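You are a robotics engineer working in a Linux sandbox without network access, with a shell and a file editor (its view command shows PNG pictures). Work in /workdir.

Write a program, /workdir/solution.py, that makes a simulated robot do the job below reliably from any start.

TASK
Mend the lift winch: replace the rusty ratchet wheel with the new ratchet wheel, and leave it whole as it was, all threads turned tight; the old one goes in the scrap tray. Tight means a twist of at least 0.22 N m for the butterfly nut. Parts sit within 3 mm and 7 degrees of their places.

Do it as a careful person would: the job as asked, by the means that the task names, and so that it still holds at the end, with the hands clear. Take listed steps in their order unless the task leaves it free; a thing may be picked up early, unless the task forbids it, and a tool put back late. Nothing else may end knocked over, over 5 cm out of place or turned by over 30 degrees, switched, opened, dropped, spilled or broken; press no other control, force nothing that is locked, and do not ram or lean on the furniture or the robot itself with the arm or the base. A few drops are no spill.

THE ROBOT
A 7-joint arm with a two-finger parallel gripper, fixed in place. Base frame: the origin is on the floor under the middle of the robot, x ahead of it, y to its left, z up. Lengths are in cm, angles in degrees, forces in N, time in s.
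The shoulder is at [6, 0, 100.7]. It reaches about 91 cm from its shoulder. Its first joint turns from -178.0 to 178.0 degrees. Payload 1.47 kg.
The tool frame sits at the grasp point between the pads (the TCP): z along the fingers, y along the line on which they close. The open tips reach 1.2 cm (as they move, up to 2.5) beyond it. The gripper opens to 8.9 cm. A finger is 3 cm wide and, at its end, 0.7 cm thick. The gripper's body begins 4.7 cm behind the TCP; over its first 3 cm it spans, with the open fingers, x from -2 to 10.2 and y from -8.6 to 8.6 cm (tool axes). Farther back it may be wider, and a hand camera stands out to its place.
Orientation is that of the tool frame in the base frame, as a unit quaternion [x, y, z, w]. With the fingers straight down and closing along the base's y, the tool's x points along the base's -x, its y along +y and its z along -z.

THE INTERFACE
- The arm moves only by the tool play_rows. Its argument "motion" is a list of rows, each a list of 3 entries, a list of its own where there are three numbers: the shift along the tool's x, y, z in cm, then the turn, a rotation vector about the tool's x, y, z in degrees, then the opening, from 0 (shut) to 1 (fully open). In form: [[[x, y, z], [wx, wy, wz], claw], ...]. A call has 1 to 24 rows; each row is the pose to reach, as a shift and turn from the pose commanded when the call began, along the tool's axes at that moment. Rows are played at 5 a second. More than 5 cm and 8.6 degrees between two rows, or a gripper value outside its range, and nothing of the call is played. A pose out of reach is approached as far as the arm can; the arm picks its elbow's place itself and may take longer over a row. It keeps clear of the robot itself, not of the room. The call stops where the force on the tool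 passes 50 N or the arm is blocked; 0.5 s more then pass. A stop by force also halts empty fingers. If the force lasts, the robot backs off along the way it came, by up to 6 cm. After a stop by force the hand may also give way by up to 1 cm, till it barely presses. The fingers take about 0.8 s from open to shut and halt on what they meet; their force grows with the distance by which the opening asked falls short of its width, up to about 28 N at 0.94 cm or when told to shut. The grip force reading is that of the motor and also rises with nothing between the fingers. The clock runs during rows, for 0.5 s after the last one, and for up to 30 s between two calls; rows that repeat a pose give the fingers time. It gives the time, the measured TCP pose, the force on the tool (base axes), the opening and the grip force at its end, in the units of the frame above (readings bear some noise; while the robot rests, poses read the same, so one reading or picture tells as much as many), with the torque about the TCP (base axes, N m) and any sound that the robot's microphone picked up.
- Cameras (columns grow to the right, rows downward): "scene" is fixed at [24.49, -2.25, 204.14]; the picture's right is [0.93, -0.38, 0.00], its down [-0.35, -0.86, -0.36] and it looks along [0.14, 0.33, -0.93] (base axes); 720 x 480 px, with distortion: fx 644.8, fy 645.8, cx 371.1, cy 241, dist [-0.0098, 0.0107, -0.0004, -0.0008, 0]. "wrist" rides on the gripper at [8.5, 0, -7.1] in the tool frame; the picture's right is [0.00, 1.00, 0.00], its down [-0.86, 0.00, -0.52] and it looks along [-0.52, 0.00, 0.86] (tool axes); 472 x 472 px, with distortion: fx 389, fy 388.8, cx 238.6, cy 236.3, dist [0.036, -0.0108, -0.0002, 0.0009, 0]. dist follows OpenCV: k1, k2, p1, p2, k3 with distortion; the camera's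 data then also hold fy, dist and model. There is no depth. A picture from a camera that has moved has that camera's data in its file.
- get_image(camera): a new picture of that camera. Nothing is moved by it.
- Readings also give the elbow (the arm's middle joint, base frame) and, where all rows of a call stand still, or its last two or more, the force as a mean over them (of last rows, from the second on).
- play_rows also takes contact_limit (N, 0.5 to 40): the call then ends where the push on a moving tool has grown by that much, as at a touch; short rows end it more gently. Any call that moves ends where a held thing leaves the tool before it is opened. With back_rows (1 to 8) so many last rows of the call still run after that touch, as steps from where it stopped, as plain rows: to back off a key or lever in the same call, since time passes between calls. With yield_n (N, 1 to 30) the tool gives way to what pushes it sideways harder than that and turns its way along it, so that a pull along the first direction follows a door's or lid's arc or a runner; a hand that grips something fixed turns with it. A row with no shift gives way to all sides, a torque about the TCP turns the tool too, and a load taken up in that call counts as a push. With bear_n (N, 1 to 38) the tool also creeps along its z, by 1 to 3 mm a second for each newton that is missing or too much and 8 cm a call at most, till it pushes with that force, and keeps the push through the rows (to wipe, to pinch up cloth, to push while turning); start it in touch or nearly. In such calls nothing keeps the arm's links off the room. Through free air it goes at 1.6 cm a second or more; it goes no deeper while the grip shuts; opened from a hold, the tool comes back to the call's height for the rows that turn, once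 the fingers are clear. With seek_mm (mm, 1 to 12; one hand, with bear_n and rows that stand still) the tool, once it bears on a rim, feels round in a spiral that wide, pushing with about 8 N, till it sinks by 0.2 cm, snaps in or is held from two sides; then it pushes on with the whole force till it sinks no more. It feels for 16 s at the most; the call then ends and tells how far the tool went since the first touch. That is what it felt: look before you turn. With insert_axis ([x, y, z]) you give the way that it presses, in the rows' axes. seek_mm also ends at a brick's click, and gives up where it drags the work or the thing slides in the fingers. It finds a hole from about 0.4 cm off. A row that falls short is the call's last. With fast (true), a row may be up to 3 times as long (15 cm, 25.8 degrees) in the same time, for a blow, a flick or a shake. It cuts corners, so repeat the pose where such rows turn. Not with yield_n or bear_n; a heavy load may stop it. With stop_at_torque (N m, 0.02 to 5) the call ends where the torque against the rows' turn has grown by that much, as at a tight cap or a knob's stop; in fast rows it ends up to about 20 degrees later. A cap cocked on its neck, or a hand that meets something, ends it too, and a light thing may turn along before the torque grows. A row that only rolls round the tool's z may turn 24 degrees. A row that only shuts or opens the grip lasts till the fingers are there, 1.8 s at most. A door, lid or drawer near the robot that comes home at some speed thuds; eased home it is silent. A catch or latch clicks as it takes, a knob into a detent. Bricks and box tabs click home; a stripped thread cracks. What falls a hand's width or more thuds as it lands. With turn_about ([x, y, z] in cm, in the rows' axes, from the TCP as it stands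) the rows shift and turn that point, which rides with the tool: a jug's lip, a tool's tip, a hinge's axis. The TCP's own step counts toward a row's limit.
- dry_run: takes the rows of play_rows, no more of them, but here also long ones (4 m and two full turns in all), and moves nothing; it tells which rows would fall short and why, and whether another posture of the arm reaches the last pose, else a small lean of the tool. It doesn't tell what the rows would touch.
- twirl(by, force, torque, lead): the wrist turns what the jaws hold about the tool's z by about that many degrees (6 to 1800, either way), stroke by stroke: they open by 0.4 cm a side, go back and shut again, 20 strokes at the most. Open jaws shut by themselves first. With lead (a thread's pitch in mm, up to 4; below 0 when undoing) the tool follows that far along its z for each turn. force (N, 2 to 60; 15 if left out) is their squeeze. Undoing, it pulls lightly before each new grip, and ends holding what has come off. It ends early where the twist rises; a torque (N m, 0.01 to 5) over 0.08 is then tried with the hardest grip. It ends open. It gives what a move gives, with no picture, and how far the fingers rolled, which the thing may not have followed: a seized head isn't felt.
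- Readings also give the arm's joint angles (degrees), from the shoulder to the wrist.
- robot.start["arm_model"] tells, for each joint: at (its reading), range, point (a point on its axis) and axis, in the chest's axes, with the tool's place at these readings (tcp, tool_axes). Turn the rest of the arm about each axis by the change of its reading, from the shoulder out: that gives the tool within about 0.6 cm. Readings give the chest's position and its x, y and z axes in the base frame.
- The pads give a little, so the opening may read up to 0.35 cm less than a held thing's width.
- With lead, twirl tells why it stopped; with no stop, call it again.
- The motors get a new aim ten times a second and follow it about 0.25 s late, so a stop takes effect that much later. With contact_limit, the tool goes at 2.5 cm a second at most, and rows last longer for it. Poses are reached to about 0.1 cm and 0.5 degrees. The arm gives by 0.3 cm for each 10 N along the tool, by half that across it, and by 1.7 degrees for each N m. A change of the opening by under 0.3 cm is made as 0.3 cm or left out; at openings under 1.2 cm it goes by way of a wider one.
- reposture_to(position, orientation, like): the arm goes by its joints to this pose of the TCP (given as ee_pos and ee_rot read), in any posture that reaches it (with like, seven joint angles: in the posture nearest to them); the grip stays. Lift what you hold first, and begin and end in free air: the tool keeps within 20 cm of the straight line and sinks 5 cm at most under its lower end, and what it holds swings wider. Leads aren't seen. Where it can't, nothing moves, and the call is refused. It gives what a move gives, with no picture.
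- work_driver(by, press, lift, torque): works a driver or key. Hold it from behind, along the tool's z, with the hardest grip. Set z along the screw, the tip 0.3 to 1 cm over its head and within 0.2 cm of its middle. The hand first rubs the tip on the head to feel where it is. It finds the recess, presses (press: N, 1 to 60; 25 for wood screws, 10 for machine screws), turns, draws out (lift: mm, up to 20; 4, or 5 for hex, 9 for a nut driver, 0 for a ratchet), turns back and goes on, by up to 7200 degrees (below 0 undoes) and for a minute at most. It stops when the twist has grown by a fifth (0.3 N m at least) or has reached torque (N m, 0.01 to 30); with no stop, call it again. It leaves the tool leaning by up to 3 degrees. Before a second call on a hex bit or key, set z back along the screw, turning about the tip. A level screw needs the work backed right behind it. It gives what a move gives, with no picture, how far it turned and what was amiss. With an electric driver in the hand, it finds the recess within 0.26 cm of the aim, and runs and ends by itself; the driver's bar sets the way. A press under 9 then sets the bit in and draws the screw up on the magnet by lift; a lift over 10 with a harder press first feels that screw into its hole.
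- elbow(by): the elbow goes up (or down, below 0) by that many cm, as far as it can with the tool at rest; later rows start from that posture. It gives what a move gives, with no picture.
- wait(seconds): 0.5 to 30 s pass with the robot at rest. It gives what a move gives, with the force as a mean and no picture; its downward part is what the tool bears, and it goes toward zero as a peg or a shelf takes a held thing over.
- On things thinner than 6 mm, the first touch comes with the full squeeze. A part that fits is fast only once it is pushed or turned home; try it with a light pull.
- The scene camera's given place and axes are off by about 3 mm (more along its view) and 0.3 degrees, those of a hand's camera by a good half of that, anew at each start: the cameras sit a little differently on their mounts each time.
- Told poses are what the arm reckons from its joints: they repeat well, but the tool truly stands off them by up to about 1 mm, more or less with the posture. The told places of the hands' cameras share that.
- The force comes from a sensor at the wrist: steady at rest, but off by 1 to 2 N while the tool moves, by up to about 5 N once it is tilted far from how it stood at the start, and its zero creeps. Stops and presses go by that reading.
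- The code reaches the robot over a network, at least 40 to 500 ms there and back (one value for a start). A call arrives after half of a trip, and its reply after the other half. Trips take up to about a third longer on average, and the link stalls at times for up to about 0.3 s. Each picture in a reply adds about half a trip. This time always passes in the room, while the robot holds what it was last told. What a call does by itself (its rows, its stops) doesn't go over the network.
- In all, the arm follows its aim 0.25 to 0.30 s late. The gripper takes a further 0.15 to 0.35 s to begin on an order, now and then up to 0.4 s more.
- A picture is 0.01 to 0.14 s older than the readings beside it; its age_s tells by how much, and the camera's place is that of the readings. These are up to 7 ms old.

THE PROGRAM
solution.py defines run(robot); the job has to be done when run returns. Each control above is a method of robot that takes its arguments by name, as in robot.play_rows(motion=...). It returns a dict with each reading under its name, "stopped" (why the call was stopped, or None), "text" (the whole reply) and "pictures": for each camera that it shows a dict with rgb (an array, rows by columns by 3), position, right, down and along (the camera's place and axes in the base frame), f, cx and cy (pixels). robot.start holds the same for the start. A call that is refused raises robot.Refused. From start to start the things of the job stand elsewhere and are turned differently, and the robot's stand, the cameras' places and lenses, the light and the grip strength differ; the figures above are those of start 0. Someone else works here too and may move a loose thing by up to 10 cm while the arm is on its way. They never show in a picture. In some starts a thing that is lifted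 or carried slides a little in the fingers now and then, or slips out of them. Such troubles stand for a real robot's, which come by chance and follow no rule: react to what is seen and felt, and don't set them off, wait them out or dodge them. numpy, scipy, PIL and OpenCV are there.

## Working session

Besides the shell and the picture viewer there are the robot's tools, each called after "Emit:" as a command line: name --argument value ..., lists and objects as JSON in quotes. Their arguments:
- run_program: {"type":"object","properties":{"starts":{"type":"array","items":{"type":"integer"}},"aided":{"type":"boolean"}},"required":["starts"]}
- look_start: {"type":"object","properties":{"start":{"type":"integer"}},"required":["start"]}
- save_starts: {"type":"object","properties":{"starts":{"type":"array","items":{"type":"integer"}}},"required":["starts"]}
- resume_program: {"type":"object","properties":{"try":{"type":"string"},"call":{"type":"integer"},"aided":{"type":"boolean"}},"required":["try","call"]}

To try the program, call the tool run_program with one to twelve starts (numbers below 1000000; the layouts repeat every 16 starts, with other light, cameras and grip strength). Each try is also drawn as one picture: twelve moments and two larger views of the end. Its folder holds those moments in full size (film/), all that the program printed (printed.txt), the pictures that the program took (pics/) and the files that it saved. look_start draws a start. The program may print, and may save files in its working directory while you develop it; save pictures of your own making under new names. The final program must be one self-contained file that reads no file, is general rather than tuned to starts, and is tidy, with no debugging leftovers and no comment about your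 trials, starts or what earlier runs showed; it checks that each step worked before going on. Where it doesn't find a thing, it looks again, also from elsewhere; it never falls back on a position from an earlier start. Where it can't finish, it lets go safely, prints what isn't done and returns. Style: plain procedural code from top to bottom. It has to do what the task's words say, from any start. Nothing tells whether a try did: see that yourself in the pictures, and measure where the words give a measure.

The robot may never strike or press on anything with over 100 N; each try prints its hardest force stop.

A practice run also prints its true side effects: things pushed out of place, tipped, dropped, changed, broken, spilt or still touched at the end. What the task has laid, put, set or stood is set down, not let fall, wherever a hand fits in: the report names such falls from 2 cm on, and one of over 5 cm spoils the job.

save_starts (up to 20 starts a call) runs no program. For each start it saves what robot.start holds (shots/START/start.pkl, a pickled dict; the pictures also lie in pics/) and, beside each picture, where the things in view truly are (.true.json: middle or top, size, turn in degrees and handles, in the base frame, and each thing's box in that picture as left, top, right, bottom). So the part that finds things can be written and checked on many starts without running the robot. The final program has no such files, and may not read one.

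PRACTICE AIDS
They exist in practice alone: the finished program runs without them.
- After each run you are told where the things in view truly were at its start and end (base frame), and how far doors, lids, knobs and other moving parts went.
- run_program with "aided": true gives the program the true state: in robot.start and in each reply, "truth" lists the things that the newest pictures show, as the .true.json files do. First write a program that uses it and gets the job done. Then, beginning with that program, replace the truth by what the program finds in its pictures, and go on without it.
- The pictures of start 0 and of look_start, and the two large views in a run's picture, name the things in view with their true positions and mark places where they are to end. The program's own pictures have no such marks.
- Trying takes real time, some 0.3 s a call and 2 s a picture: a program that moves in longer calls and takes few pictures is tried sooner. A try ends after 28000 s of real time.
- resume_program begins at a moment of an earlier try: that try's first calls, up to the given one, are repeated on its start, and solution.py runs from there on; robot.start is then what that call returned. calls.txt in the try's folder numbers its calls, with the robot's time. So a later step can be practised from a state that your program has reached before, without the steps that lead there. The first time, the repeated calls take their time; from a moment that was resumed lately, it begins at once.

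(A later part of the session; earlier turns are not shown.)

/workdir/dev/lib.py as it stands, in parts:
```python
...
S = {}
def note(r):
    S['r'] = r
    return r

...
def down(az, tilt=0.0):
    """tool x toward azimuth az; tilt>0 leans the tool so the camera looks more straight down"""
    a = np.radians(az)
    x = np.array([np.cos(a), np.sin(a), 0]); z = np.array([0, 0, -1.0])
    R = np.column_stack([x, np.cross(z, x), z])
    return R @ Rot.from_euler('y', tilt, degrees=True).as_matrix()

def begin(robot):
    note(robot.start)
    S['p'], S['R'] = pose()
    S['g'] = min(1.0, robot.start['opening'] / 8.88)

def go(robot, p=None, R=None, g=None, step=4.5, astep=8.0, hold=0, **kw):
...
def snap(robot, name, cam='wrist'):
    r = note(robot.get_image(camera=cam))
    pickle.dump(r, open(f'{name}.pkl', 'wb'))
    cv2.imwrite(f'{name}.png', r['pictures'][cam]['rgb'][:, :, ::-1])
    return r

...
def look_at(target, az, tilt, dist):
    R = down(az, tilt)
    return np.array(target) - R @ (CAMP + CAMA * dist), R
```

Emit:
run_program --starts '[0]' --aided true

```text
start 0: the program crashed; ended at 12 s after 11 calls; force stops 0; side effects: none; picture: runs/002_start0/film.png
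truly, at the start (base frame, cm): new ratchet wheel middle [24.9, 45.4, 75.1], turned 178.0 degrees; ratchet guard middle [38.6, 39.2, 78.9], turned -45.0 degrees; winch crank middle [34.2, 43.6, 83.4], turned -45.0 degrees; butterfly nut middle [40.7, 37.0, 80.9], turned -45.0 degrees; butterfly nut middle [37.5, 40.3, 83.9], turned -45.0 degrees; rusty ratchet wheel middle [37.5, 40.3, 79.1], turned -45.0 degrees; scrap top [55.9, 24.7, 74.4], turned -45.0 degrees
truly, at the end (base frame, cm): new ratchet wheel middle [24.9, 45.4, 75.1], turned 178.0 degrees; ratchet guard middle [38.6, 39.2, 78.9], turned -45.0 degrees; winch crank middle [34.2, 43.6, 83.4], turned -45.0 degrees; butterfly nut middle [40.7, 37.0, 80.9], turned -45.0 degrees; butterfly nut middle [37.5, 40.3, 83.9], turned -45.0 degrees; scrap top [55.9, 24.7, 74.4], turned -45.0 degrees; scrap tray middle [55.9, 24.7, 75.4], turned -45.0 degrees; leaflet middle [56.3, 62.0, 87.3], turned -55.0 degrees
/workdir/runs/002_start0 ['.link', 'solution.py', 'printed.txt', 'pics']
['Refused', 'start']
[{'name': 'new ratchet wheel', 'centre': [24.9, 45.4, 75.1], 'size': [4.4, 4.4, 2.2], 'yaw': 178.0, 'tilt': 0, 'foot_top_z': [74.0, 76.2]}, {'name': 'ratchet guard', 'centre': [38.6, 39.2, 78.9], 'size': [9.2, 5.8, 1.9], 'yaw': -45.0, 'tilt': 0, 'foot_top_z': [78.0, 79.9]}, {'name': 'winch crank', 'centre': [34.2, 43.6, 83.4], 'size': [12.1, 2.9, 6.6], 'yaw': -45.0, 'tilt': 1, 'foot_top_z': [80.0, 86.9]}, {'name': 'butterfly nut', 'centre': [40.7, 37.0, 80.9], 'size': [3.7, 1.7, 2.1], 'yaw': -45.0, 'tilt': 0, 'foot_top_z': [79.9, 82.0]}, {'name': 'butterfly nut', 'centre': [37.5, 40.3, 83.9], 'size': [3.7, 1.7, 2.1], 'yaw': -45.0, 'tilt': 0, 'foot_top_z': [82.8, 84.9]}, {'name': 'rusty ratchet wheel',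 'centre': [37.5, 40.3, 79.1], 'size': [4.4, 4.4, 2.2], 'yaw': -45.0, 'tilt': 0, 'foot_top_z': [78.0, 80.2]}, {'name': 'scrap', 'top': [55.9, 24.7, 74.4], 'size': [12.4, 9.4], 'yaw': -45.0}]
time: 2.2
ee_pos: [30.43, 33.18, 99.98]
ee_rot: [-0.383, 0.924, 0.0, -0.001]
wrist_force: [0.4, -0.1, 0.1]
torque: [0.0, 0.03, 0.0]
opening: 8.88
grip_force: 0.1
joint angles: [82.5, -13.6, -26.5, 124.2, -6.5, 68.2, -165.9]
elbow: [8.0, -2.61, 130.31]
joints allow a turn about the tool's z of: [350.0, -10.0]
chest position: [-0.02, -0.01, 100.71]
chest axes: [[1.0, 0.0, 0.0], [0.0, 1.0, 0.0], [0.0, 0.0, 1.0]] dict_keys(['stopped', 'text', 'time', 'ee_pos', 'ee_rot', 'wrist_force', 'torque', 'opening', 'grip_force', 'joint angles', 'elbow', "joints allow a turn about the tool's z of", 'chest position', 'chest axes', 'truth', 'pictures']) []
taken
[-2.03222489 -2.03222489 18.732     ]
Traceback (most recent call last):
  File "solution.py", line 77, in run
    print(r['joint angles'], r['ee_pos'], p)
          ~^^^^^^^^^^^^^^^^
KeyError: 'joint angles'
```

```bash
cd /workdir/runs/002_start0; ls -R . | head -50; cat calls.txt; python3 -c "
import pickle
d=pickle.load(open('w0.pkl','rb'))
print(d.keys()); print({k:v for k,v in d['pictures']['wrist'].items() if k!='rgb'})
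import cv2,numpy as np
cv2.imwrite('../../dev/v.png',np.hstack([cv2.resize(cv2.imread(f'card{i}.png'),None,fx=1.4,fy=1.4,interpolation=cv2.INTER_CUBIC) for i in range(3)]))
cv2.imwrite('../../dev/v2.png',cv2.resize(cv2.imread(f'w0.png'),None,fx=2,fy=2,interpolation=cv2.INTER_CUBIC))
"
```

```text
.:
calls.txt
card0.pkl
card0.png
card1.pkl
card1.png
card2.pkl
card2.png
film
film.png
pics
printed.txt
solution.py
w0.pkl
w0.png

./film:
00_0s.png
01_0s.png
02_5s.png
03_5s.png
04_5s.png
05_5s.png
06_10s.png
07_10s.png
08_10s.png
09_10s.png
10_12s.png
11_12s.png

./pics:
000_scene.json
000_scene.png
000_wrist.json
000_wrist.png
003_wrist.json
003_wrist.png
006_wrist.json
006_wrist.png
008_wrist.json
008_wrist.png
013_wrist.json
013_wrist.png
1 2.2 s play_rows
2 3.7 s play_rows
3 3.8 s get_image
4 5.1 s play_rows
5 5.2 s get_image
6 7.3 s play_rows
7 7.4 s get_image
8 9.1 s play_rows
9 10.2 s play_rows
10 11.4 s play_rows
11 11.5 s get_image
dict_keys(['stopped', 'text', 'taken', 'truth', 'pictures'])
{'position': array([29.5 , 32.25, 99.65]), 'right': array([-7.095e-01,  7.047e-01, -2.000e-04]), 'down': array([0.6025, 0.6069, 0.5184]), 'along': array([ 0.3655,  0.3677, -0.8552]), 'f': 389.0, 'cx': 238.6, 'cy': 236.3, 'fy': 388.8, 'dist': array([ 0.036 , -0.0108, -0.0002,  0.0009,  0.    ]), 'model': 'radial', 'age_s': 0.041}
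```

View /workdir/dev/v.png

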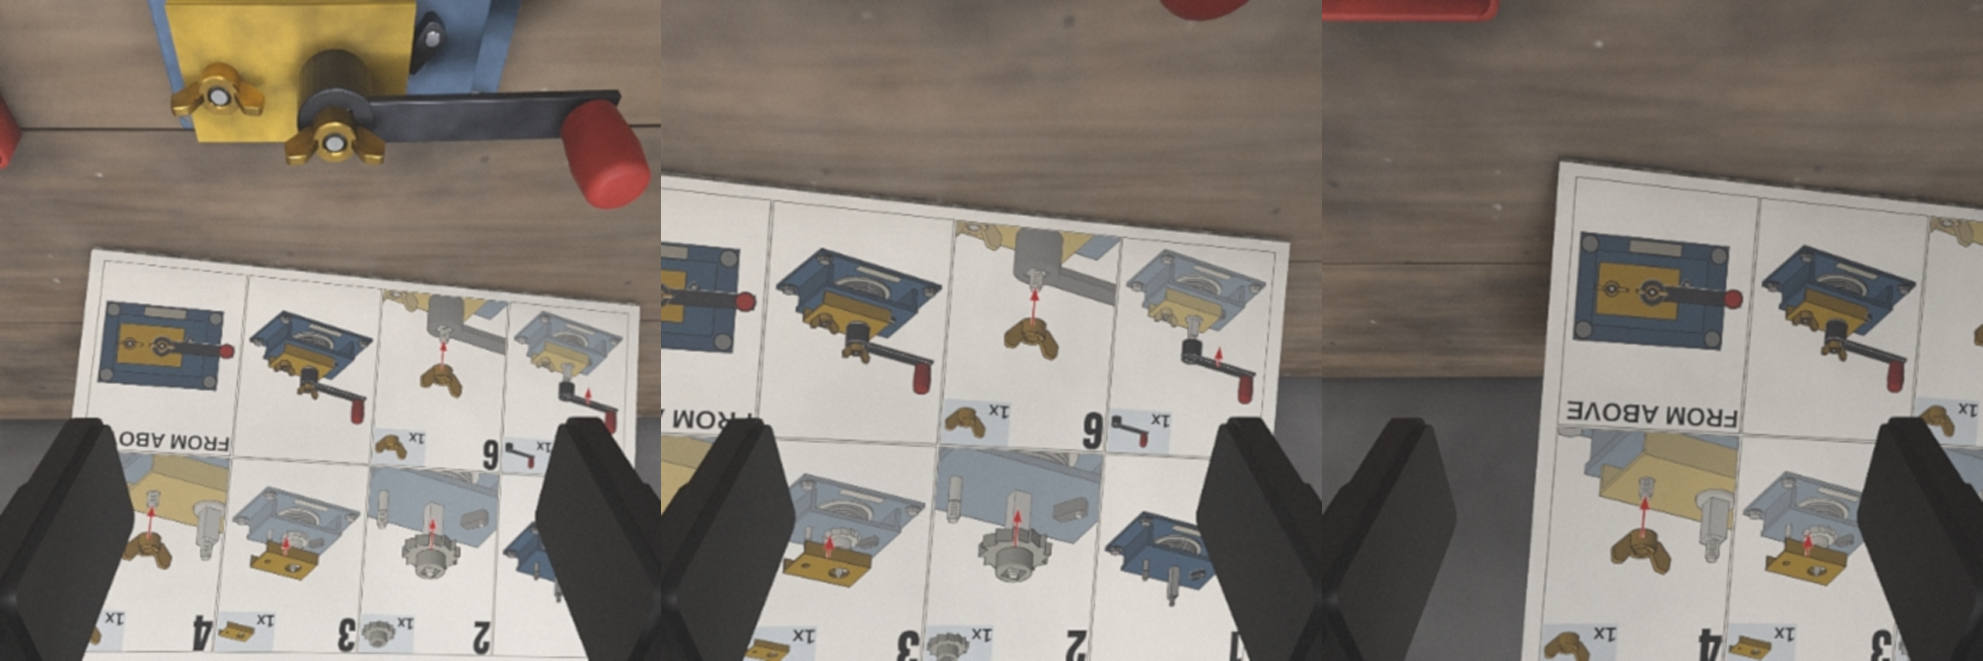

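View /workdir/dev/v2.png

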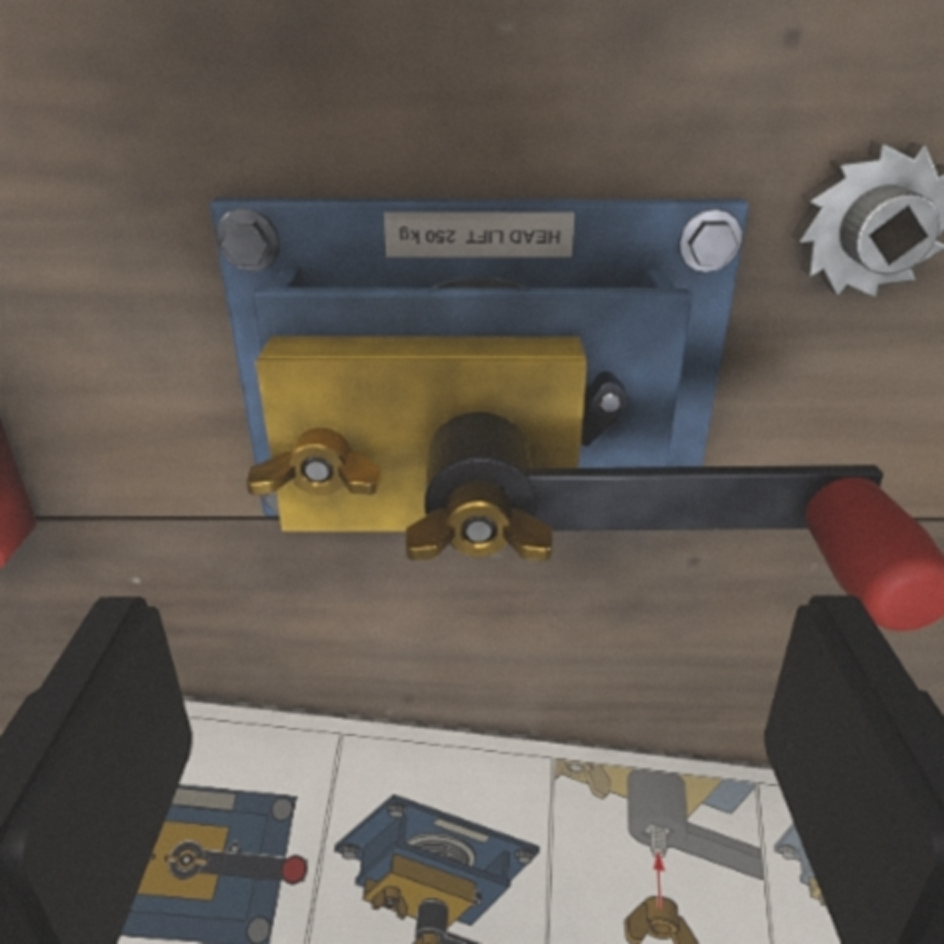

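```bash
cd /workdir; python3 - <<'EOF'
s=open('dev/lib.py').read()
s=s.replace("r = note(robot.get_image(camera=cam))","r = robot.get_image(camera=cam); r['state'] = {k: v for k, v in S['r'].items() if k != 'pictures'}")
open('dev/lib.py','w').write(s)
EOF
cat > dev/e1.py <<'EOF'
def run(robot):
    begin(robot)
    W = np.array([37.5, 40.3, 74.0]); yaw = -45
    u = np.array([np.cos(np.radians(yaw)), np.sin(np.radians(yaw)), 0]); v = np.array([-u[1], u[0], 0]); z = np.array([0,0,1.])
    r = go(robot, W + 26*z - 10*v, down(yaw - 45))
    k = 0
    for az, tilt, d in [(-90, 31, 23), (-90, -25, 23), (-45, 0, 22), (0, 0, 22), (0, -22, 24), (45, 0, 22), (90, 0, 22), (135, 0, 24), (180, 0, 24), (180, -22, 26)]:
        p, R = look_at(W + 7*z, yaw + az, tilt, d)
        go(robot, W + 24*z, down(yaw + az))
        r = go(robot, p, R); snap(robot, f'w{k}'); k += 1
        print(r['joint angles'], r['ee_pos'], p)
        if k in (3,7): snap(robot, f's{k}', 'scene')
        go(robot, W + 24*z, down(yaw + az))
    go(robot, W + 24*z, down(yaw + 90))
    go(robot, W + 24*z, down(yaw))
    T = W - 22*u + 5*v
    go(robot, T + 24*z)
    go(robot, T + 4*z)
    for g in [1, .8, .6, .5, .4, .3, .2, .1, 0]:
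        go(robot, T + 3.5*z, g=g, hold=4)
        snap(robot, f'f{int(g*10)}')
        r = go(robot, T + 0.5*z, step=0.2, contact_limit=3)
        print(g, r['opening'], r['grip_force'], r['ee_pos'], r['wrist_force'], r['time'])
    go(robot, T + 10*z)
EOF
cat dev/lib.py dev/e1.py > solution.py
```

```text
(no output)
```

Emit:
run_program --starts '[0]' --aided true

```text
start 0: the program ran to its end; ended at 104 s after 75 calls; force stops 0; side effects: none; picture: runs/003_start0/film.png
truly, at the start (base frame, cm): new ratchet wheel middle [24.9, 45.4, 75.1], turned 178.0 degrees; ratchet guard middle [38.6, 39.2, 78.9], turned -45.0 degrees; winch crank middle [34.2, 43.6, 83.4], turned -45.0 degrees; butterfly nut middle [40.7, 37.0, 80.9], turned -45.0 degrees; butterfly nut middle [37.5, 40.3, 83.9], turned -45.0 degrees; rusty ratchet wheel middle [37.5, 40.3, 79.1], turned -45.0 degrees; scrap top [55.9, 24.7, 74.4], turned -45.0 degrees
truly, at the end (base frame, cm): new ratchet wheel middle [24.9, 45.4, 75.1], turned 178.0 degrees; ratchet guard middle [38.6, 39.2, 78.9], turned -45.0 degrees; winch crank middle [34.2, 43.6, 83.4], turned -45.0 degrees; butterfly nut middle [40.7, 37.0, 80.9], turned -45.0 degrees; butterfly nut middle [37.5, 40.3, 83.9], turned -45.0 degrees; scrap top [55.9, 24.7, 74.4], turned -45.0 degrees; scrap tray middle [55.9, 24.7, 75.4], turned -45.0 degrees
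[175.3, -48.8, -96.5, 89.7, -42.7, 93.2, -144.1] [38.2, 41.03, 96.53] [40.02906991 42.82906991 93.53651609]
[118.9, -49.2, -70.6, 159.3, -114.7, 41.4, -89.5] [30.97, 33.79, 89.78] [31.56510544 34.36510544 90.9755039 ]
[136.5, -53.4, -73.5, 134.6, -70.3, 61.3, -171.9] [36.14, 36.15, 93.76] [37.5   37.426 92.732]
[158.9, -91.3, -57.7, 128.5, -89.8, 105.8, -175.2] [35.03, 37.36, 98.47] [39.53222489 38.26777511 92.732     ]
[162.5, -103.0, -48.3, 131.9, -93.7, 113.2, -175.4] [34.01, 36.43, 101.36] [43.62329409 34.17670591 92.00109717]
[167.3, -56.6, -70.8, 109.6, -69.0, 97.1, -174.2] [33.25, 41.78, 101.57] [40.374 40.3   92.732]
[167.3, -57.4, -70.4, 109.9, -69.5, 97.7, -174.0] [33.26, 41.71, 101.51] [39.53222489 42.33222489 92.732     ]
[165.6, -57.6, -67.2, 110.3, -68.6, 99.8, -174.8] [32.89, 40.64, 103.14] [37.5   44.208 94.444]
[165.6, -58.2, -66.9, 110.5, -69.0, 100.2, -174.7] [32.92, 40.54, 103.08] [34.7366267 43.0633733 94.444    ]
[161.2, -98.1, -47.8, 130.4, -89.3, 112.3, -175.4] [33.69, 35.73, 102.65] [30.2453106  47.5546894  93.20109272]
1 8.88 0.1 [36.32, 22.61, 82.45] [0.2, -0.5, -0.3] 58.5
0.8 7.07 0.1 [36.33, 22.64, 82.38] [0.3, -1.0, -0.3] 64.0
0.6 5.29 0.2 [36.3, 22.63, 82.34] [0.5, -0.6, -0.7] 69.5
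0.5 4.48 0.1 [36.32, 22.6, 82.4] [0.1, -0.9, -0.2] 75.0
0.4 3.59 0.0 [36.29, 22.64, 82.43] [0.4, -0.9, -0.4] 80.5
0.3 2.66 0.1 [36.35, 22.6, 82.43] [0.3, -0.9, -0.2] 86.0
0.2 1.81 0.1 [36.35, 22.59, 82.38] [0.2, -0.6, -0.1] 91.6
0.1 0.96 0.1 [36.27, 22.61, 82.37] [0.2, -1.0, -0.3] 97.1
0 0.0 22.1 [36.33, 22.61, 82.35] [0.5, -1.0, 0.0] 102.6
```

```bash
cd /workdir; cat > dev/lib.py <<'EOF'
import numpy as np, cv2, pickle, os, time
from scipy.spatial.transform import Rotation as Rot

S = {}
Z = np.array([0, 0, 1.0])

def note(r):
    S['r'] = r
    return r

def pose():
    r = S['r']
    return np.array(r['ee_pos'], float), Rot.from_quat(r['ee_rot']).as_matrix()

def down(az, tilt=0.0):
    a = np.radians(az)
    x = np.array([np.cos(a), np.sin(a), 0]); z = np.array([0, 0, -1.0])
    R = np.column_stack([x, np.cross(z, x), z])
    return R @ Rot.from_euler('y', tilt, degrees=True).as_matrix()

def sync():
    S['p'], S['R'] = pose()
    R = S['R']
    j = S['r']['joint angles']
    az = np.degrees(np.arctan2(R[1, 1], R[0, 1])) + 90
    ref = S.get('az', j[0] + j[2] - j[6])
    S['az'] = az + 360 * round((ref - az) / 360)
    S['tilt'] = np.degrees(np.arcsin(R[2, 0]))

def begin(robot):
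    note(robot.start)
    sync()
    S['g'] = min(1.0, robot.start['opening'] / 8.88)

def go(robot, p=None, az=None, tilt=None, g=None, step=4.5, astep=8.0, hold=0, **kw):
    p0, az0, t0 = S['p'], S['az'], S['tilt']
    p = p0 if p is None else np.array(p, float)
    az = az0 if az is None else az
    tilt = t0 if tilt is None else tilt
    g = S['g'] if g is None else g
    n = int(max(1, np.ceil(np.linalg.norm(p - p0) / step), np.ceil(np.hypot(az - az0, tilt - t0) / astep)))
    way = [(p0 + (p - p0) * k / n, az0 + (az - az0) * k / n, t0 + (tilt - t0) * k / n) for k in range(1, n + 1)]
    way += [way[-1]] * hold
    while way:
        part, way = way[:24], way[24:]
        pc, Rc = S['p'], S['R']
        rows = [[(Rc.T @ (q - pc)).tolist(), Rot.from_matrix(Rc.T @ down(a, t)).as_rotvec(degrees=True).tolist(), float(g)] for q, a, t in part]
        r = note(robot.play_rows(motion=rows, **kw))
        S['g'] = g
        if r['stopped']:
            print('STOP', r['stopped'])
            sync()
            return r
        S['p'], S['az'], S['tilt'] = part[-1]
        S['R'] = down(S['az'], S['tilt'])
    return r

def snap(robot, name, cam='wrist'):
    r = robot.get_image(camera=cam); r['state'] = {k: v for k, v in S['r'].items() if k != 'pictures'}
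    pickle.dump(r, open(f'{name}.pkl', 'wb'))
    cv2.imwrite(f'{name}.png', r['pictures'][cam]['rgb'][:, :, ::-1])
    return r

CAMP = np.array([8.5, 0, -7.1]); CAMA = np.array([-0.517, 0, 0.856])
def look_at(target, az, tilt, dist):
    R = down(az, tilt)
    return np.array(target) - R @ (CAMP + CAMA * dist)

def brief(r):
    return f"t={r['time']} p={r['ee_pos']} F={r['wrist_force']} T={r['torque']} op={r['opening']} gf={r['grip_force']} j={r['joint angles']}"
EOF
cat > dev/e1.py <<'EOF'
def run(robot):
    begin(robot)
    print(S['az'], S['tilt'])
    W = np.array([37.5, 40.3, 74.0]); yaw = -45
    u = np.array([np.cos(np.radians(yaw)), np.sin(np.radians(yaw)), 0]); v = np.array([-u[1], u[0], 0]); z = Z
    r = go(robot, W + 26*z - 5*v, yaw + 180)
    k = 0
    for az, tilt, d in [(180, 0, 24), (180, -22, 26), (135, 0, 24), (90, 0, 22), (90, 31, 22), (45, 0, 22), (0, 0, 22), (0, -22, 24), (0, 31, 22), (-45, 0, 22), (-60, -30, 24)]:
        p = look_at(W + 7*z, yaw + az, tilt, d)
        go(robot, W + 24*z, yaw + az, 0)
        r = go(robot, p, tilt=tilt); snap(robot, f'w{k}'); k += 1
        print(brief(r), p)
        if k in (1,4,7): snap(robot, f's{k}', 'scene')
        go(robot, W + 24*z, tilt=0)
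    go(robot, W + 24*z, yaw + 90)
    T = W - 22*u + 5*v
    go(robot, T + 24*z)
    go(robot, T + 4*z)
    for g in [1, .8, .6, .5, .4, .3, .2, .1, 0]:
        go(robot, T + 3.5*z, g=g, hold=4)
        snap(robot, f'f{int(g*10)}')
        r = go(robot, T + 0.5*z, step=0.2, contact_limit=3)
        print(g, brief(r))
    go(robot, T + 10*z)
EOF
cat dev/lib.py dev/e1.py > solution.py
```

```text
(no output)
```

Emit:
run_program --starts '[0]' --aided true

```text
start 0: the program ran to its end; ended at 99 s after 79 calls; force stops 0; side effects: none; picture: runs/004_start0/film.png
truly, at the start (base frame, cm): new ratchet wheel middle [24.9, 45.4, 75.1], turned 178.0 degrees; ratchet guard middle [38.6, 39.2, 78.9], turned -45.0 degrees; winch crank middle [34.2, 43.6, 83.4], turned -45.0 degrees; butterfly nut middle [40.7, 37.0, 80.9], turned -45.0 degrees; butterfly nut middle [37.5, 40.3, 83.9], turned -45.0 degrees; rusty ratchet wheel middle [37.5, 40.3, 79.1], turned -45.0 degrees; scrap top [55.9, 24.7, 74.4], turned -45.0 degrees
truly, at the end (base frame, cm): new ratchet wheel middle [24.9, 45.4, 75.1], turned 178.0 degrees; ratchet guard middle [38.6, 39.2, 78.9], turned -45.0 degrees; winch crank middle [34.2, 43.6, 83.4], turned -45.0 degrees; butterfly nut middle [40.7, 37.0, 80.9], turned -45.0 degrees; butterfly nut middle [37.5, 40.3, 83.9], turned -45.0 degrees; scrap top [55.9, 24.7, 74.4], turned -45.0 degrees; leaflet middle [56.3, 62.0, 87.3], turned -55.0 degrees
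es on the row's line, as far along as the tool got
1 t=65.1 p=[25.43, 59.42, 75.24] F=[0.2, -0.3, 0.3] T=[0.03, 0.03, 0.01] op=8.88 gf=0.0 j=[87.2, 47.5, -19.7, 86.9, 19.2, 49.0, 15.9]
STOP stopped in row 11: the force on the tool changed by as much as was asked; the commanded pose now lies on the row's line, as far along as the tool got
0.8 t=69.8 p=[25.46, 59.41, 75.85] F=[0.1, 0.1, 0.8] T=[-0.03, 0.02, 0.02] op=7.1 gf=0.1 j=[86.9, 46.7, -19.4, 87.0, 18.5, 49.5, 16.2]
STOP stopped in row 8: the force on the tool changed by as much as was asked; the commanded pose now lies on the row's line, as far along as the tool got
0.6 t=74.0 p=[25.5, 59.36, 76.25] F=[0.0, 0.0, 0.4] T=[-0.01, -0.02, 0.02] op=5.29 gf=0.1 j=[86.7, 46.2, -19.1, 87.1, 18.1, 49.8, 16.4]
STOP stopped in row 7: the force on the tool changed by as much as was asked; the commanded pose now lies on the row's line, as far along as the tool got
0.5 t=77.9 p=[25.49, 59.32, 76.38] F=[0.3, 0.3, 0.3] T=[0.01, 0.01, 0.0] op=4.4 gf=0.0 j=[86.5, 45.9, -18.9, 87.2, 17.8, 49.9, 16.6]
STOP stopped in row 7: the force on the tool changed by as much as was asked; the commanded pose now lies on the row's line, as far along as the tool got
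0.4 t=81.8 p=[25.45, 59.48, 76.45] F=[-0.1, 0.3, 0.2] T=[-0.02, -0.05, 0.01] op=3.59 gf=0.1 j=[86.3, 46.0, -18.7, 86.8, 17.5, 50.1, 16.8]
STOP stopped in row 7: the force on the tool changed by as much as was asked; the commanded pose now lies on the row's line, as far along as the tool got
0.3 t=85.7 p=[25.54, 59.39, 76.51] F=[0.0, -0.2, 0.4] T=[0.03, -0.01, 0.0] op=2.74 gf=0.0 j=[86.1, 45.8, -18.4, 87.0, 17.2, 50.0, 16.9]
STOP stopped in row 7: the force on the tool changed by as much as was asked; the commanded pose now lies on the row's line, as far along as the tool got
0.2 t=89.6 p=[25.45, 59.45, 76.52] F=[0.0, -0.3, 0.5] T=[0.02, -0.01, 0.02] op=1.81 gf=0.1 j=[86.0, 45.8, -18.2, 87.0, 17.0, 50.0, 17.1]
STOP stopped in row 7: the force on the tool changed by as much as was asked; the commanded pose now lies on the row's line, as far along as the tool got
0.1 t=93.5 p=[25.46, 59.41, 76.51] F=[0.0, 0.0, 0.6] T=[-0.03, 0.0, 0.0] op=0.81 gf=0.0 j=[85.8, 45.7, -17.9, 87.1, 16.7, 49.9, 17.2]
STOP stopped in row 8: the force on the tool changed by as much as was asked; the commanded pose now lies on the row's line, as far along as the tool got
0 t=97.5 p=[25.48, 59.32, 76.43] F=[0.0, -0.2, 0.5] T=[0.02, 0.0, 0.01] op=0.0 gf=21.3 j=[85.6, 45.6, -17.6, 87.3, 16.5, 49.7, 17.3]
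```

```bash
cd /workdir; cat > dev/mont.py <<'EOF'
import sys,cv2,numpy as np
out=sys.argv[1]; cols=int(sys.argv[2]); sc=float(sys.argv[3])
ims=[cv2.resize(cv2.imread(f),None,fx=sc,fy=sc,interpolation=cv2.INTER_CUBIC) for f in sys.argv[4:]]
for im,f in zip(ims,sys.argv[4:]): cv2.putText(im,'/'.join(f.split('/')[-2:]),(4,16),0,0.5,(0,255,0),1)
H=max(i.shape[0] for i in ims); Wd=max(i.shape[1] for i in ims)
ims=[cv2.copyMakeBorder(i,0,H-i.shape[0],0,Wd-i.shape[1],0) for i in ims]
while len(ims)%cols: ims.append(ims[0]*0)
cv2.imwrite(out,np.vstack([np.hstack(ims[i:i+cols]) for i in range(0,len(ims),cols)]))
EOF
head -14 runs/004_start0/printed.txt; R=runs/004_start0; python3 dev/mont.py dev/v.png 3 1.35 $R/w{0,1,2,3,4,5}.png;  python3 dev/mont.py dev/v2.png 3 1.35 $R/w{6,7,8,9,10}.png $R/f0.png; python3 dev/mont.py dev/v3.png 2 1 $R/s{1,4,7}.png
```

```text
180.0 0.0
t=4.6 p=[34.76, 43.0, 94.46] F=[0.0, 0.3, 0.4] T=[-0.04, -0.03, 0.0] op=8.88 gf=0.1 j=[76.0, 11.0, -21.2, 108.0, 4.6, 61.9, -82.1] [34.7366267 43.0633733 94.444    ]
t=9.0 p=[30.35, 47.51, 93.19] F=[-0.5, -0.8, -0.1] T=[0.11, -0.08, 0.06] op=8.88 gf=0.1 j=[85.3, 21.8, -17.0, 96.0, -14.5, 72.9, -60.4] [30.2453106  47.5546894  93.20109272]
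t=14.2 p=[37.54, 44.22, 94.41] F=[0.1, 0.3, 0.1] T=[-0.03, -0.01, 0.01] op=8.88 gf=0.0 j=[75.6, 16.2, -23.6, 101.7, 7.2, 63.6, -40.4] [37.5   44.208 94.444]
t=18.4 p=[39.53, 42.26, 92.77] F=[0.0, 0.3, -0.1] T=[-0.04, 0.0, 0.01] op=8.88 gf=0.0 j=[77.1, 17.1, -28.4, 104.2, 9.2, 61.0, 0.3] [39.53222489 42.33222489 92.732     ]
t=22.2 p=[34.96, 37.8, 92.53] F=[1.3, -1.2, -0.3] T=[0.17, 0.14, 0.14] op=8.88 gf=0.0 j=[72.8, -10.5, -22.4, 147.3, -29.7, 13.1, 31.8] [34.96931583 37.76931583 92.5365062 ]
t=26.9 p=[40.38, 40.24, 92.76] F=[0.1, 0.2, 0.4] T=[-0.02, 0.0, 0.02] op=8.88 gf=0.1 j=[80.8, 15.8, -34.3, 106.7, 10.0, 60.5, 42.5] [40.374 40.3   92.732]
t=31.0 p=[39.53, 38.2, 92.73] F=[-0.1, 0.4, -0.3] T=[-0.04, -0.03, 0.01] op=8.88 gf=0.1 j=[85.6, 12.2, -39.3, 111.8, 8.9, 59.2, 87.3] [39.53222489 38.26777511 92.732     ]
t=34.7 p=[43.59, 34.16, 91.96] F=[0.5, 0.7, 0.0] T=[-0.1, 0.05, 0.07] op=8.88 gf=0.0 j=[68.7, 16.2, -38.8, 109.3, 34.2, 67.9, 59.7] [43.62329409 34.17670591 92.00109717]
t=38.7 p=[34.94, 42.84, 92.56] F=[-1.2, -0.6, -0.5] T=[0.06, -0.18, 0.11] op=8.88 gf=0.2 j=[101.0, 23.9, -38.7, 101.7, -15.8, 70.3, 115.2] [34.96931583 42.83068417 92.5365062 ]
t=44.9 p=[37.5, 37.41, 92.71] F=[-0.1, 0.0, 0.1] T=[0.01, -0.03, 0.0] op=8.88 gf=0.1 j=[88.4, 7.6, -39.9, 116.6, 5.8, 57.6, 135.6] [37.5   37.426 92.732]
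t=48.6 p=[34.92, 30.45, 90.64] F=[2.0, -2.1, -0.9] T=[0.29, 0.21, 0.16] op=8.88 gf=0.0 j=[88.8, -25.4, -50.0, 156.4, -4.9, 15.9, 147.0] [34.88426414 30.53794088 90.68884553]
STOP stopped in row 14: the force on the tool changed by as much as was asked; the commanded pose now lies on the row's line, as far along as the tool got
1 t=65.1 p=[25.43, 59.42, 75.24] F=[0.2, -0.3, 0.3] T=[0.03, 0.03, 0.01] op=8.88 gf=0.0 j=[87.2, 47.5, -19.7, 86.9, 19.2, 49.0, 15.9]
```

View /workdir/dev/v.png

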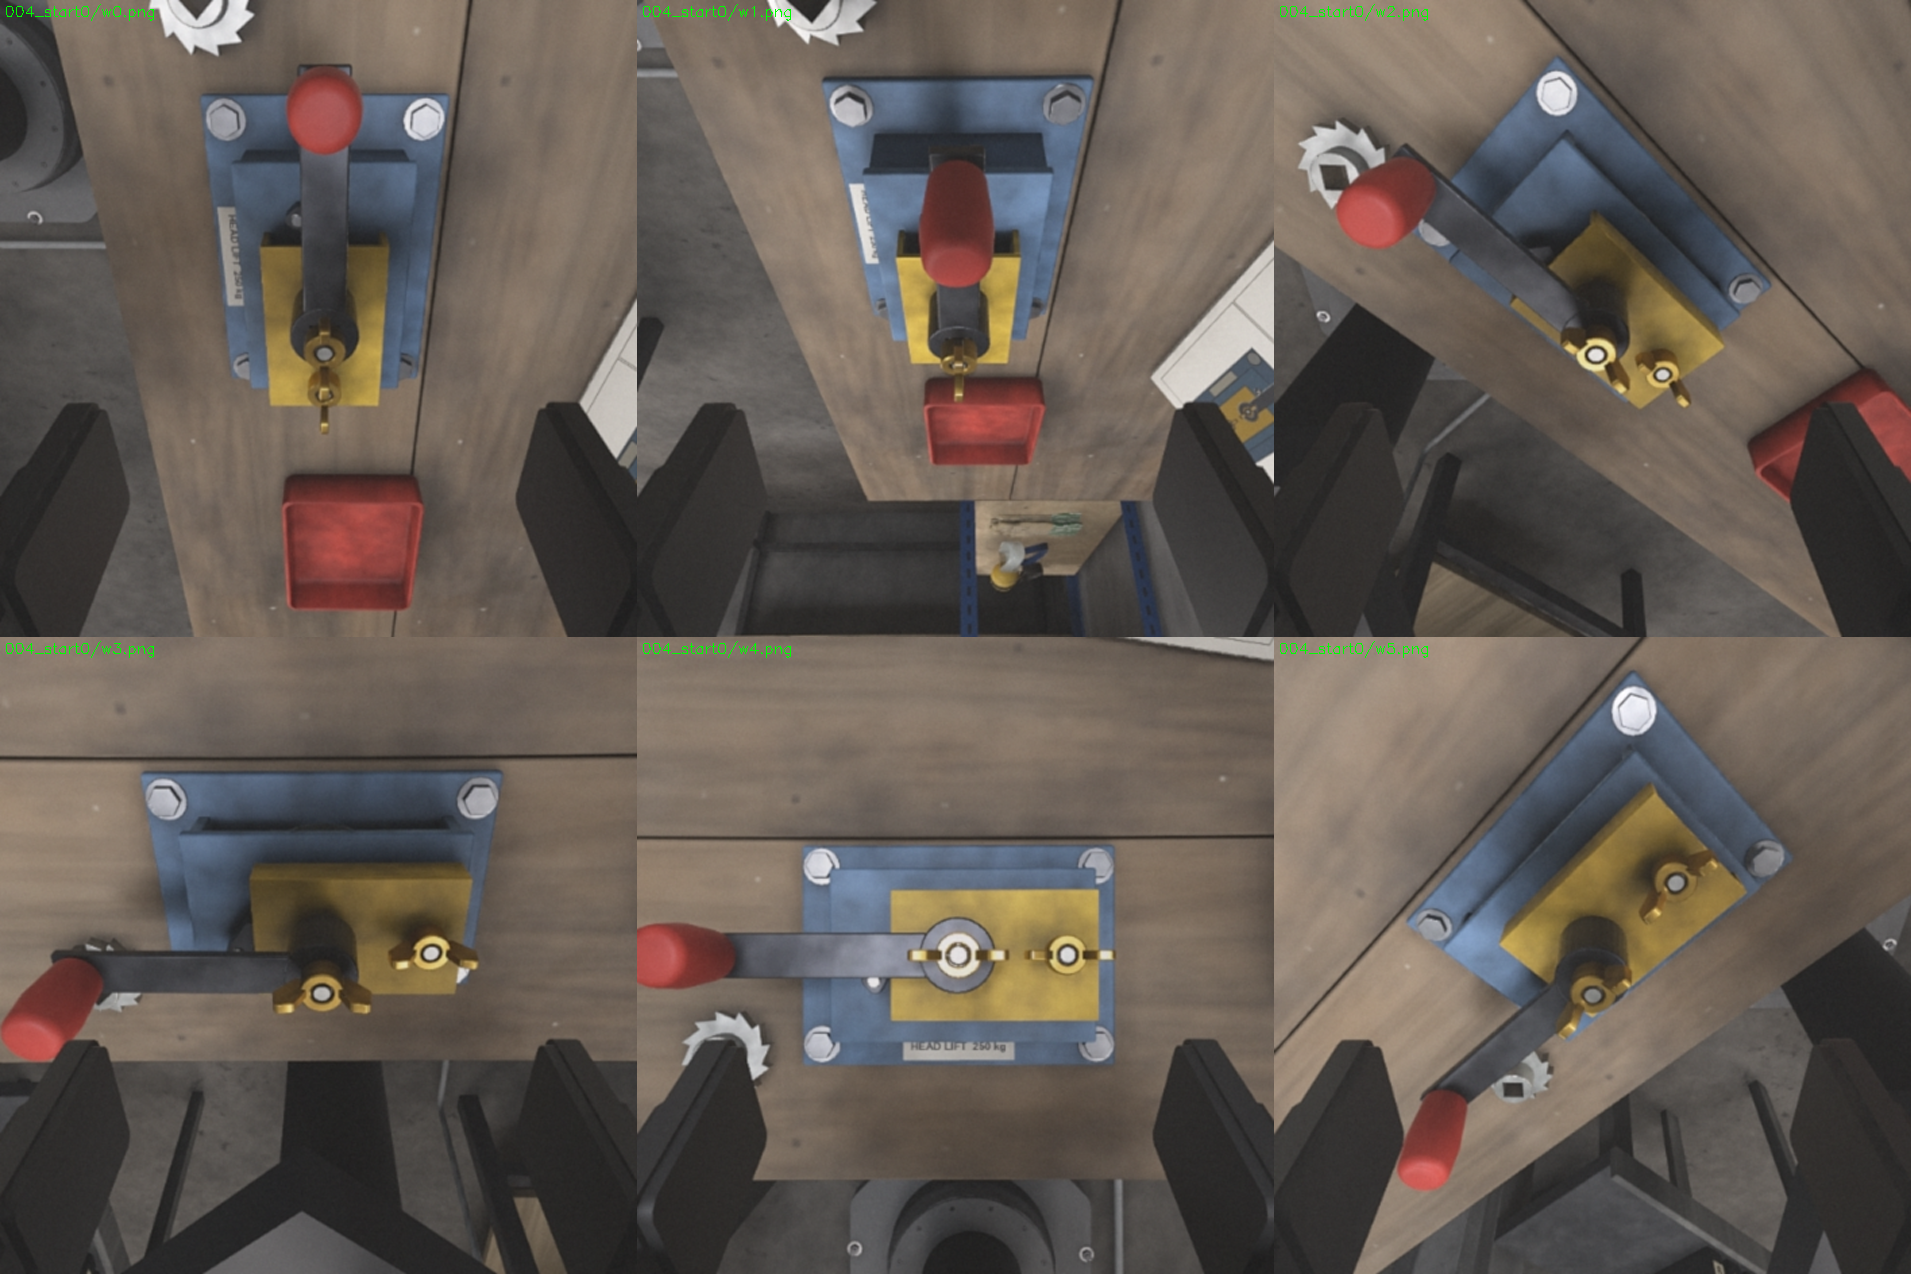

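View /workdir/dev/v2.png

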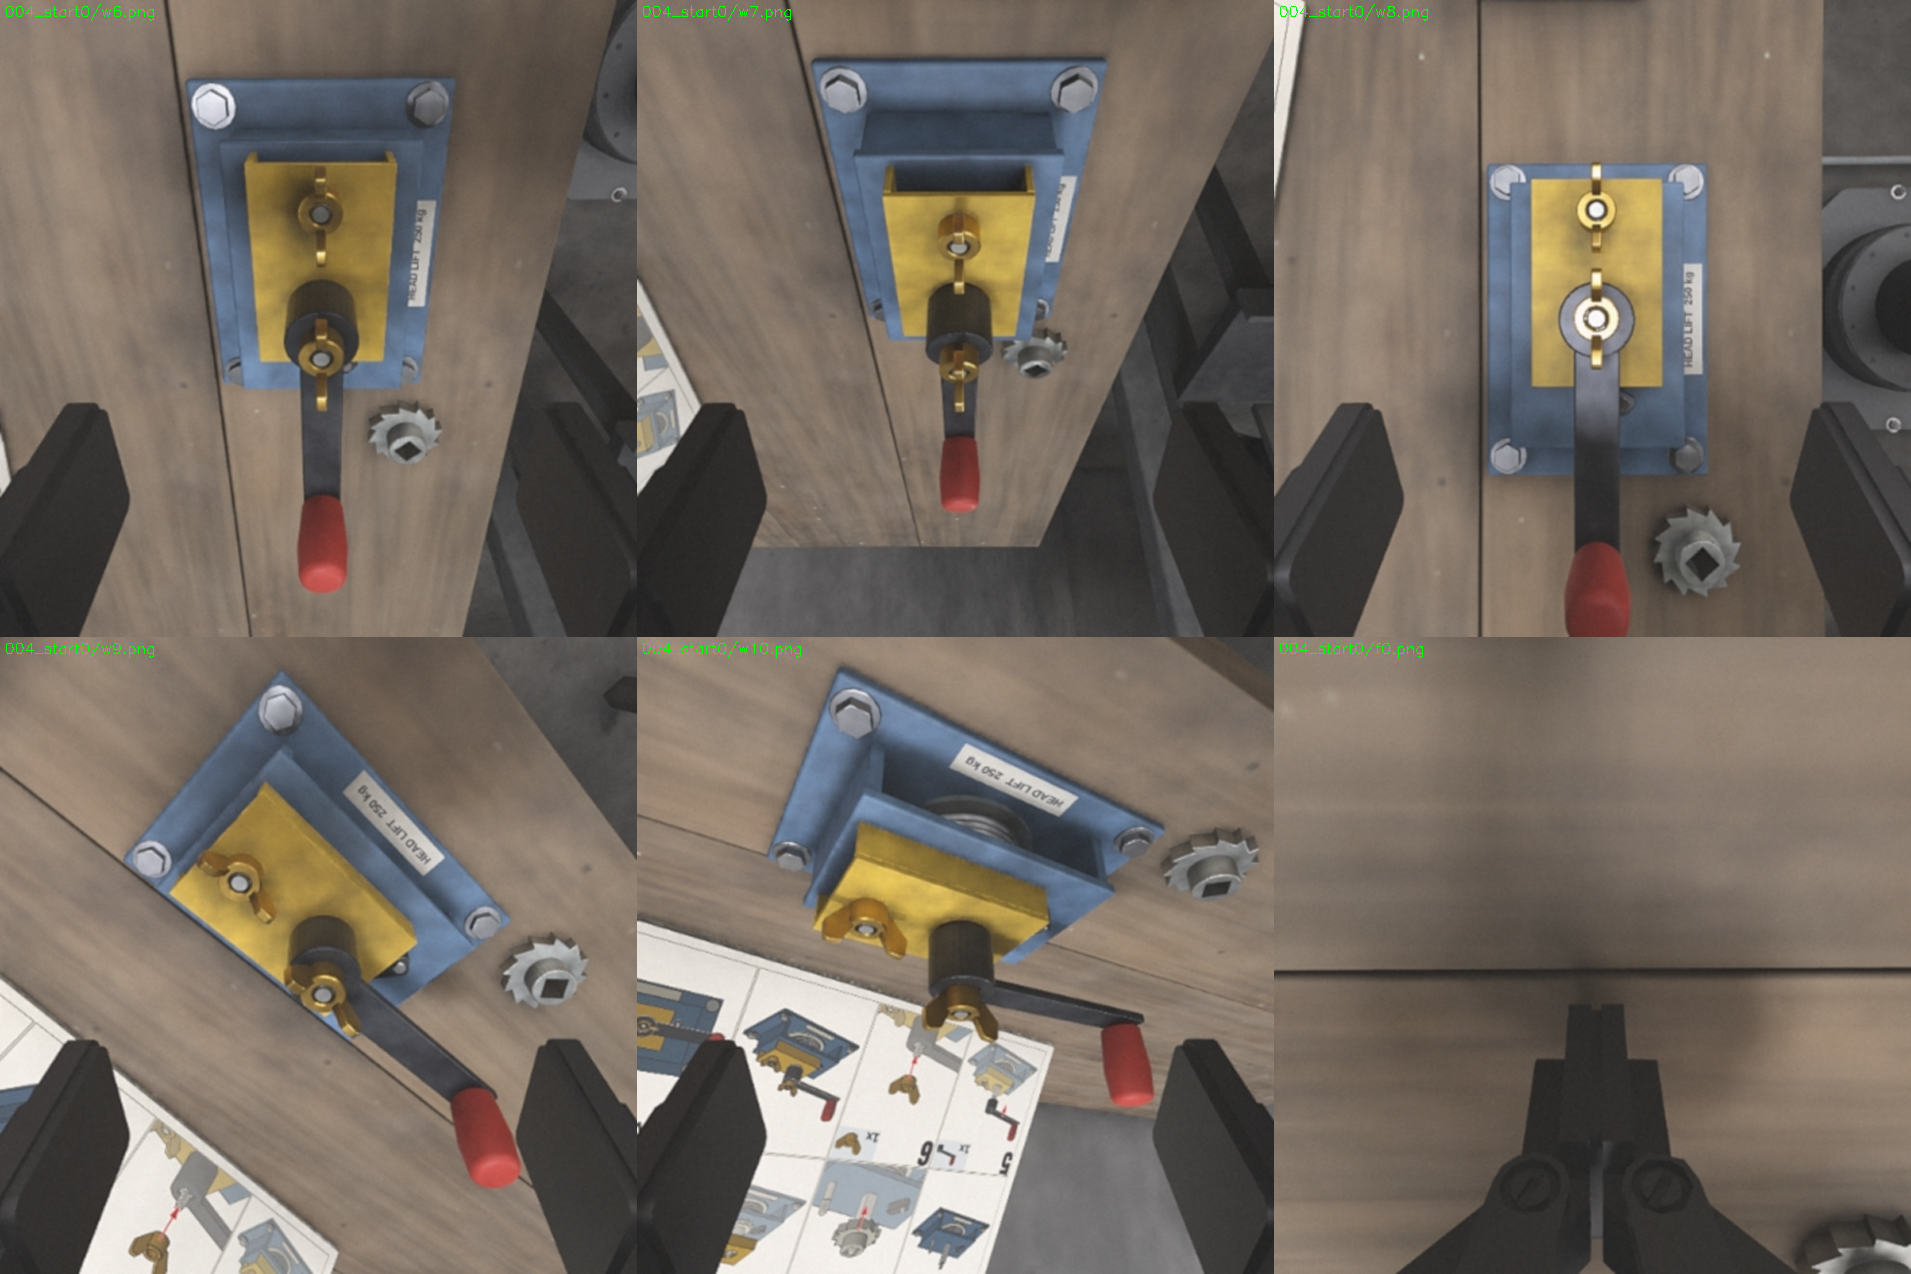

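View /workdir/runs/004_start0/film.png

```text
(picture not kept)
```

```bash
cd /workdir; cat > dev/tools.py <<'EOF'
import numpy as np, cv2, pickle
def load(f, cam='wrist'):
    return pickle.load(open(f,'rb'))['pictures'][cam]
def project(pic, P):
    P=np.asarray(P,float); d=P-pic['position']
    zc=d@pic['along']; x=d@pic['right']/zc; y=d@pic['down']/zc
    k1,k2,p1,p2,k3=pic['dist']; r2=x*x+y*y; s=1+r2*(k1+r2*(k2+r2*k3))
    xd=x*s+2*p1*x*y+p2*(r2+2*x*x); yd=y*s+p1*(r2+2*y*y)+2*p2*x*y
    return np.stack([pic['f']*xd+pic['cx'],pic['fy']*yd+pic['cy']],-1)
def plane(pic,O,a,b,ar,br,res=50,grid=True):
    A,B=np.meshgrid(np.arange(ar[0],ar[1],1/res),np.arange(br[1],br[0],-1/res))
    uv=project(pic,np.array(O)+A[...,None]*a+B[...,None]*b).astype(np.float32)
    im=cv2.remap(pic['rgb'][:,:,::-1],uv[...,0],uv[...,1],cv2.INTER_CUBIC)
    if grid:
        o=im.copy()
        for x in range(int(np.ceil(ar[0])),int(np.ceil(ar[1]))):
            c=int(round((x-ar[0])*res)); cv2.line(o,(c,0),(c,im.shape[0]),(0,255,0),1); cv2.putText(im,str(x),(c+2,12),0,0.4,(255,255,255),1)
        for y in range(int(np.ceil(br[0])),int(np.ceil(br[1]))):
            c=int(round((br[1]-y)*res)); cv2.line(o,(0,c),(im.shape[1],c),(0,255,0),1); cv2.putText(im,str(y),(2,c-2),0,0.4,(255,255,255),1)
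        im=cv2.addWeighted(im,0.7,o,0.3,0)
    return im
def axes(yaw):
    u=np.array([np.cos(np.radians(yaw)),np.sin(np.radians(yaw)),0]); return u,np.array([-u[1],u[0],0]),np.array([0,0,1.])
EOF
cd dev; python3 - <<'EOF'
from tools import *
u,v,z=axes(-45); W=np.array([37.5,40.3,74])
p=load('../runs/004_start0/w4.pkl'); q=load('../runs/004_start0/w10.pkl'); q2=load('../runs/004_start0/w3.pkl')
a=plane(p,W+0.4*z,u,v,(-10,10),(-7,7),45); b=plane(p,W+4*z,u,v,(-10,10),(-7,7),45)
c=plane(p,W+5.9*z,u,v,(-10,10),(-4,4),45); d=plane(p,W+8.8*z,u,v,(-12,8),(-4,4),45)
cv2.imwrite('v.png',np.vstack([np.hstack([a,b]),np.hstack([c,d])]))
cv2.imwrite('v2.png',plane(q,W,u,z,(-12,8),(3,14),80))
EOF
```

```text
(no output)
```

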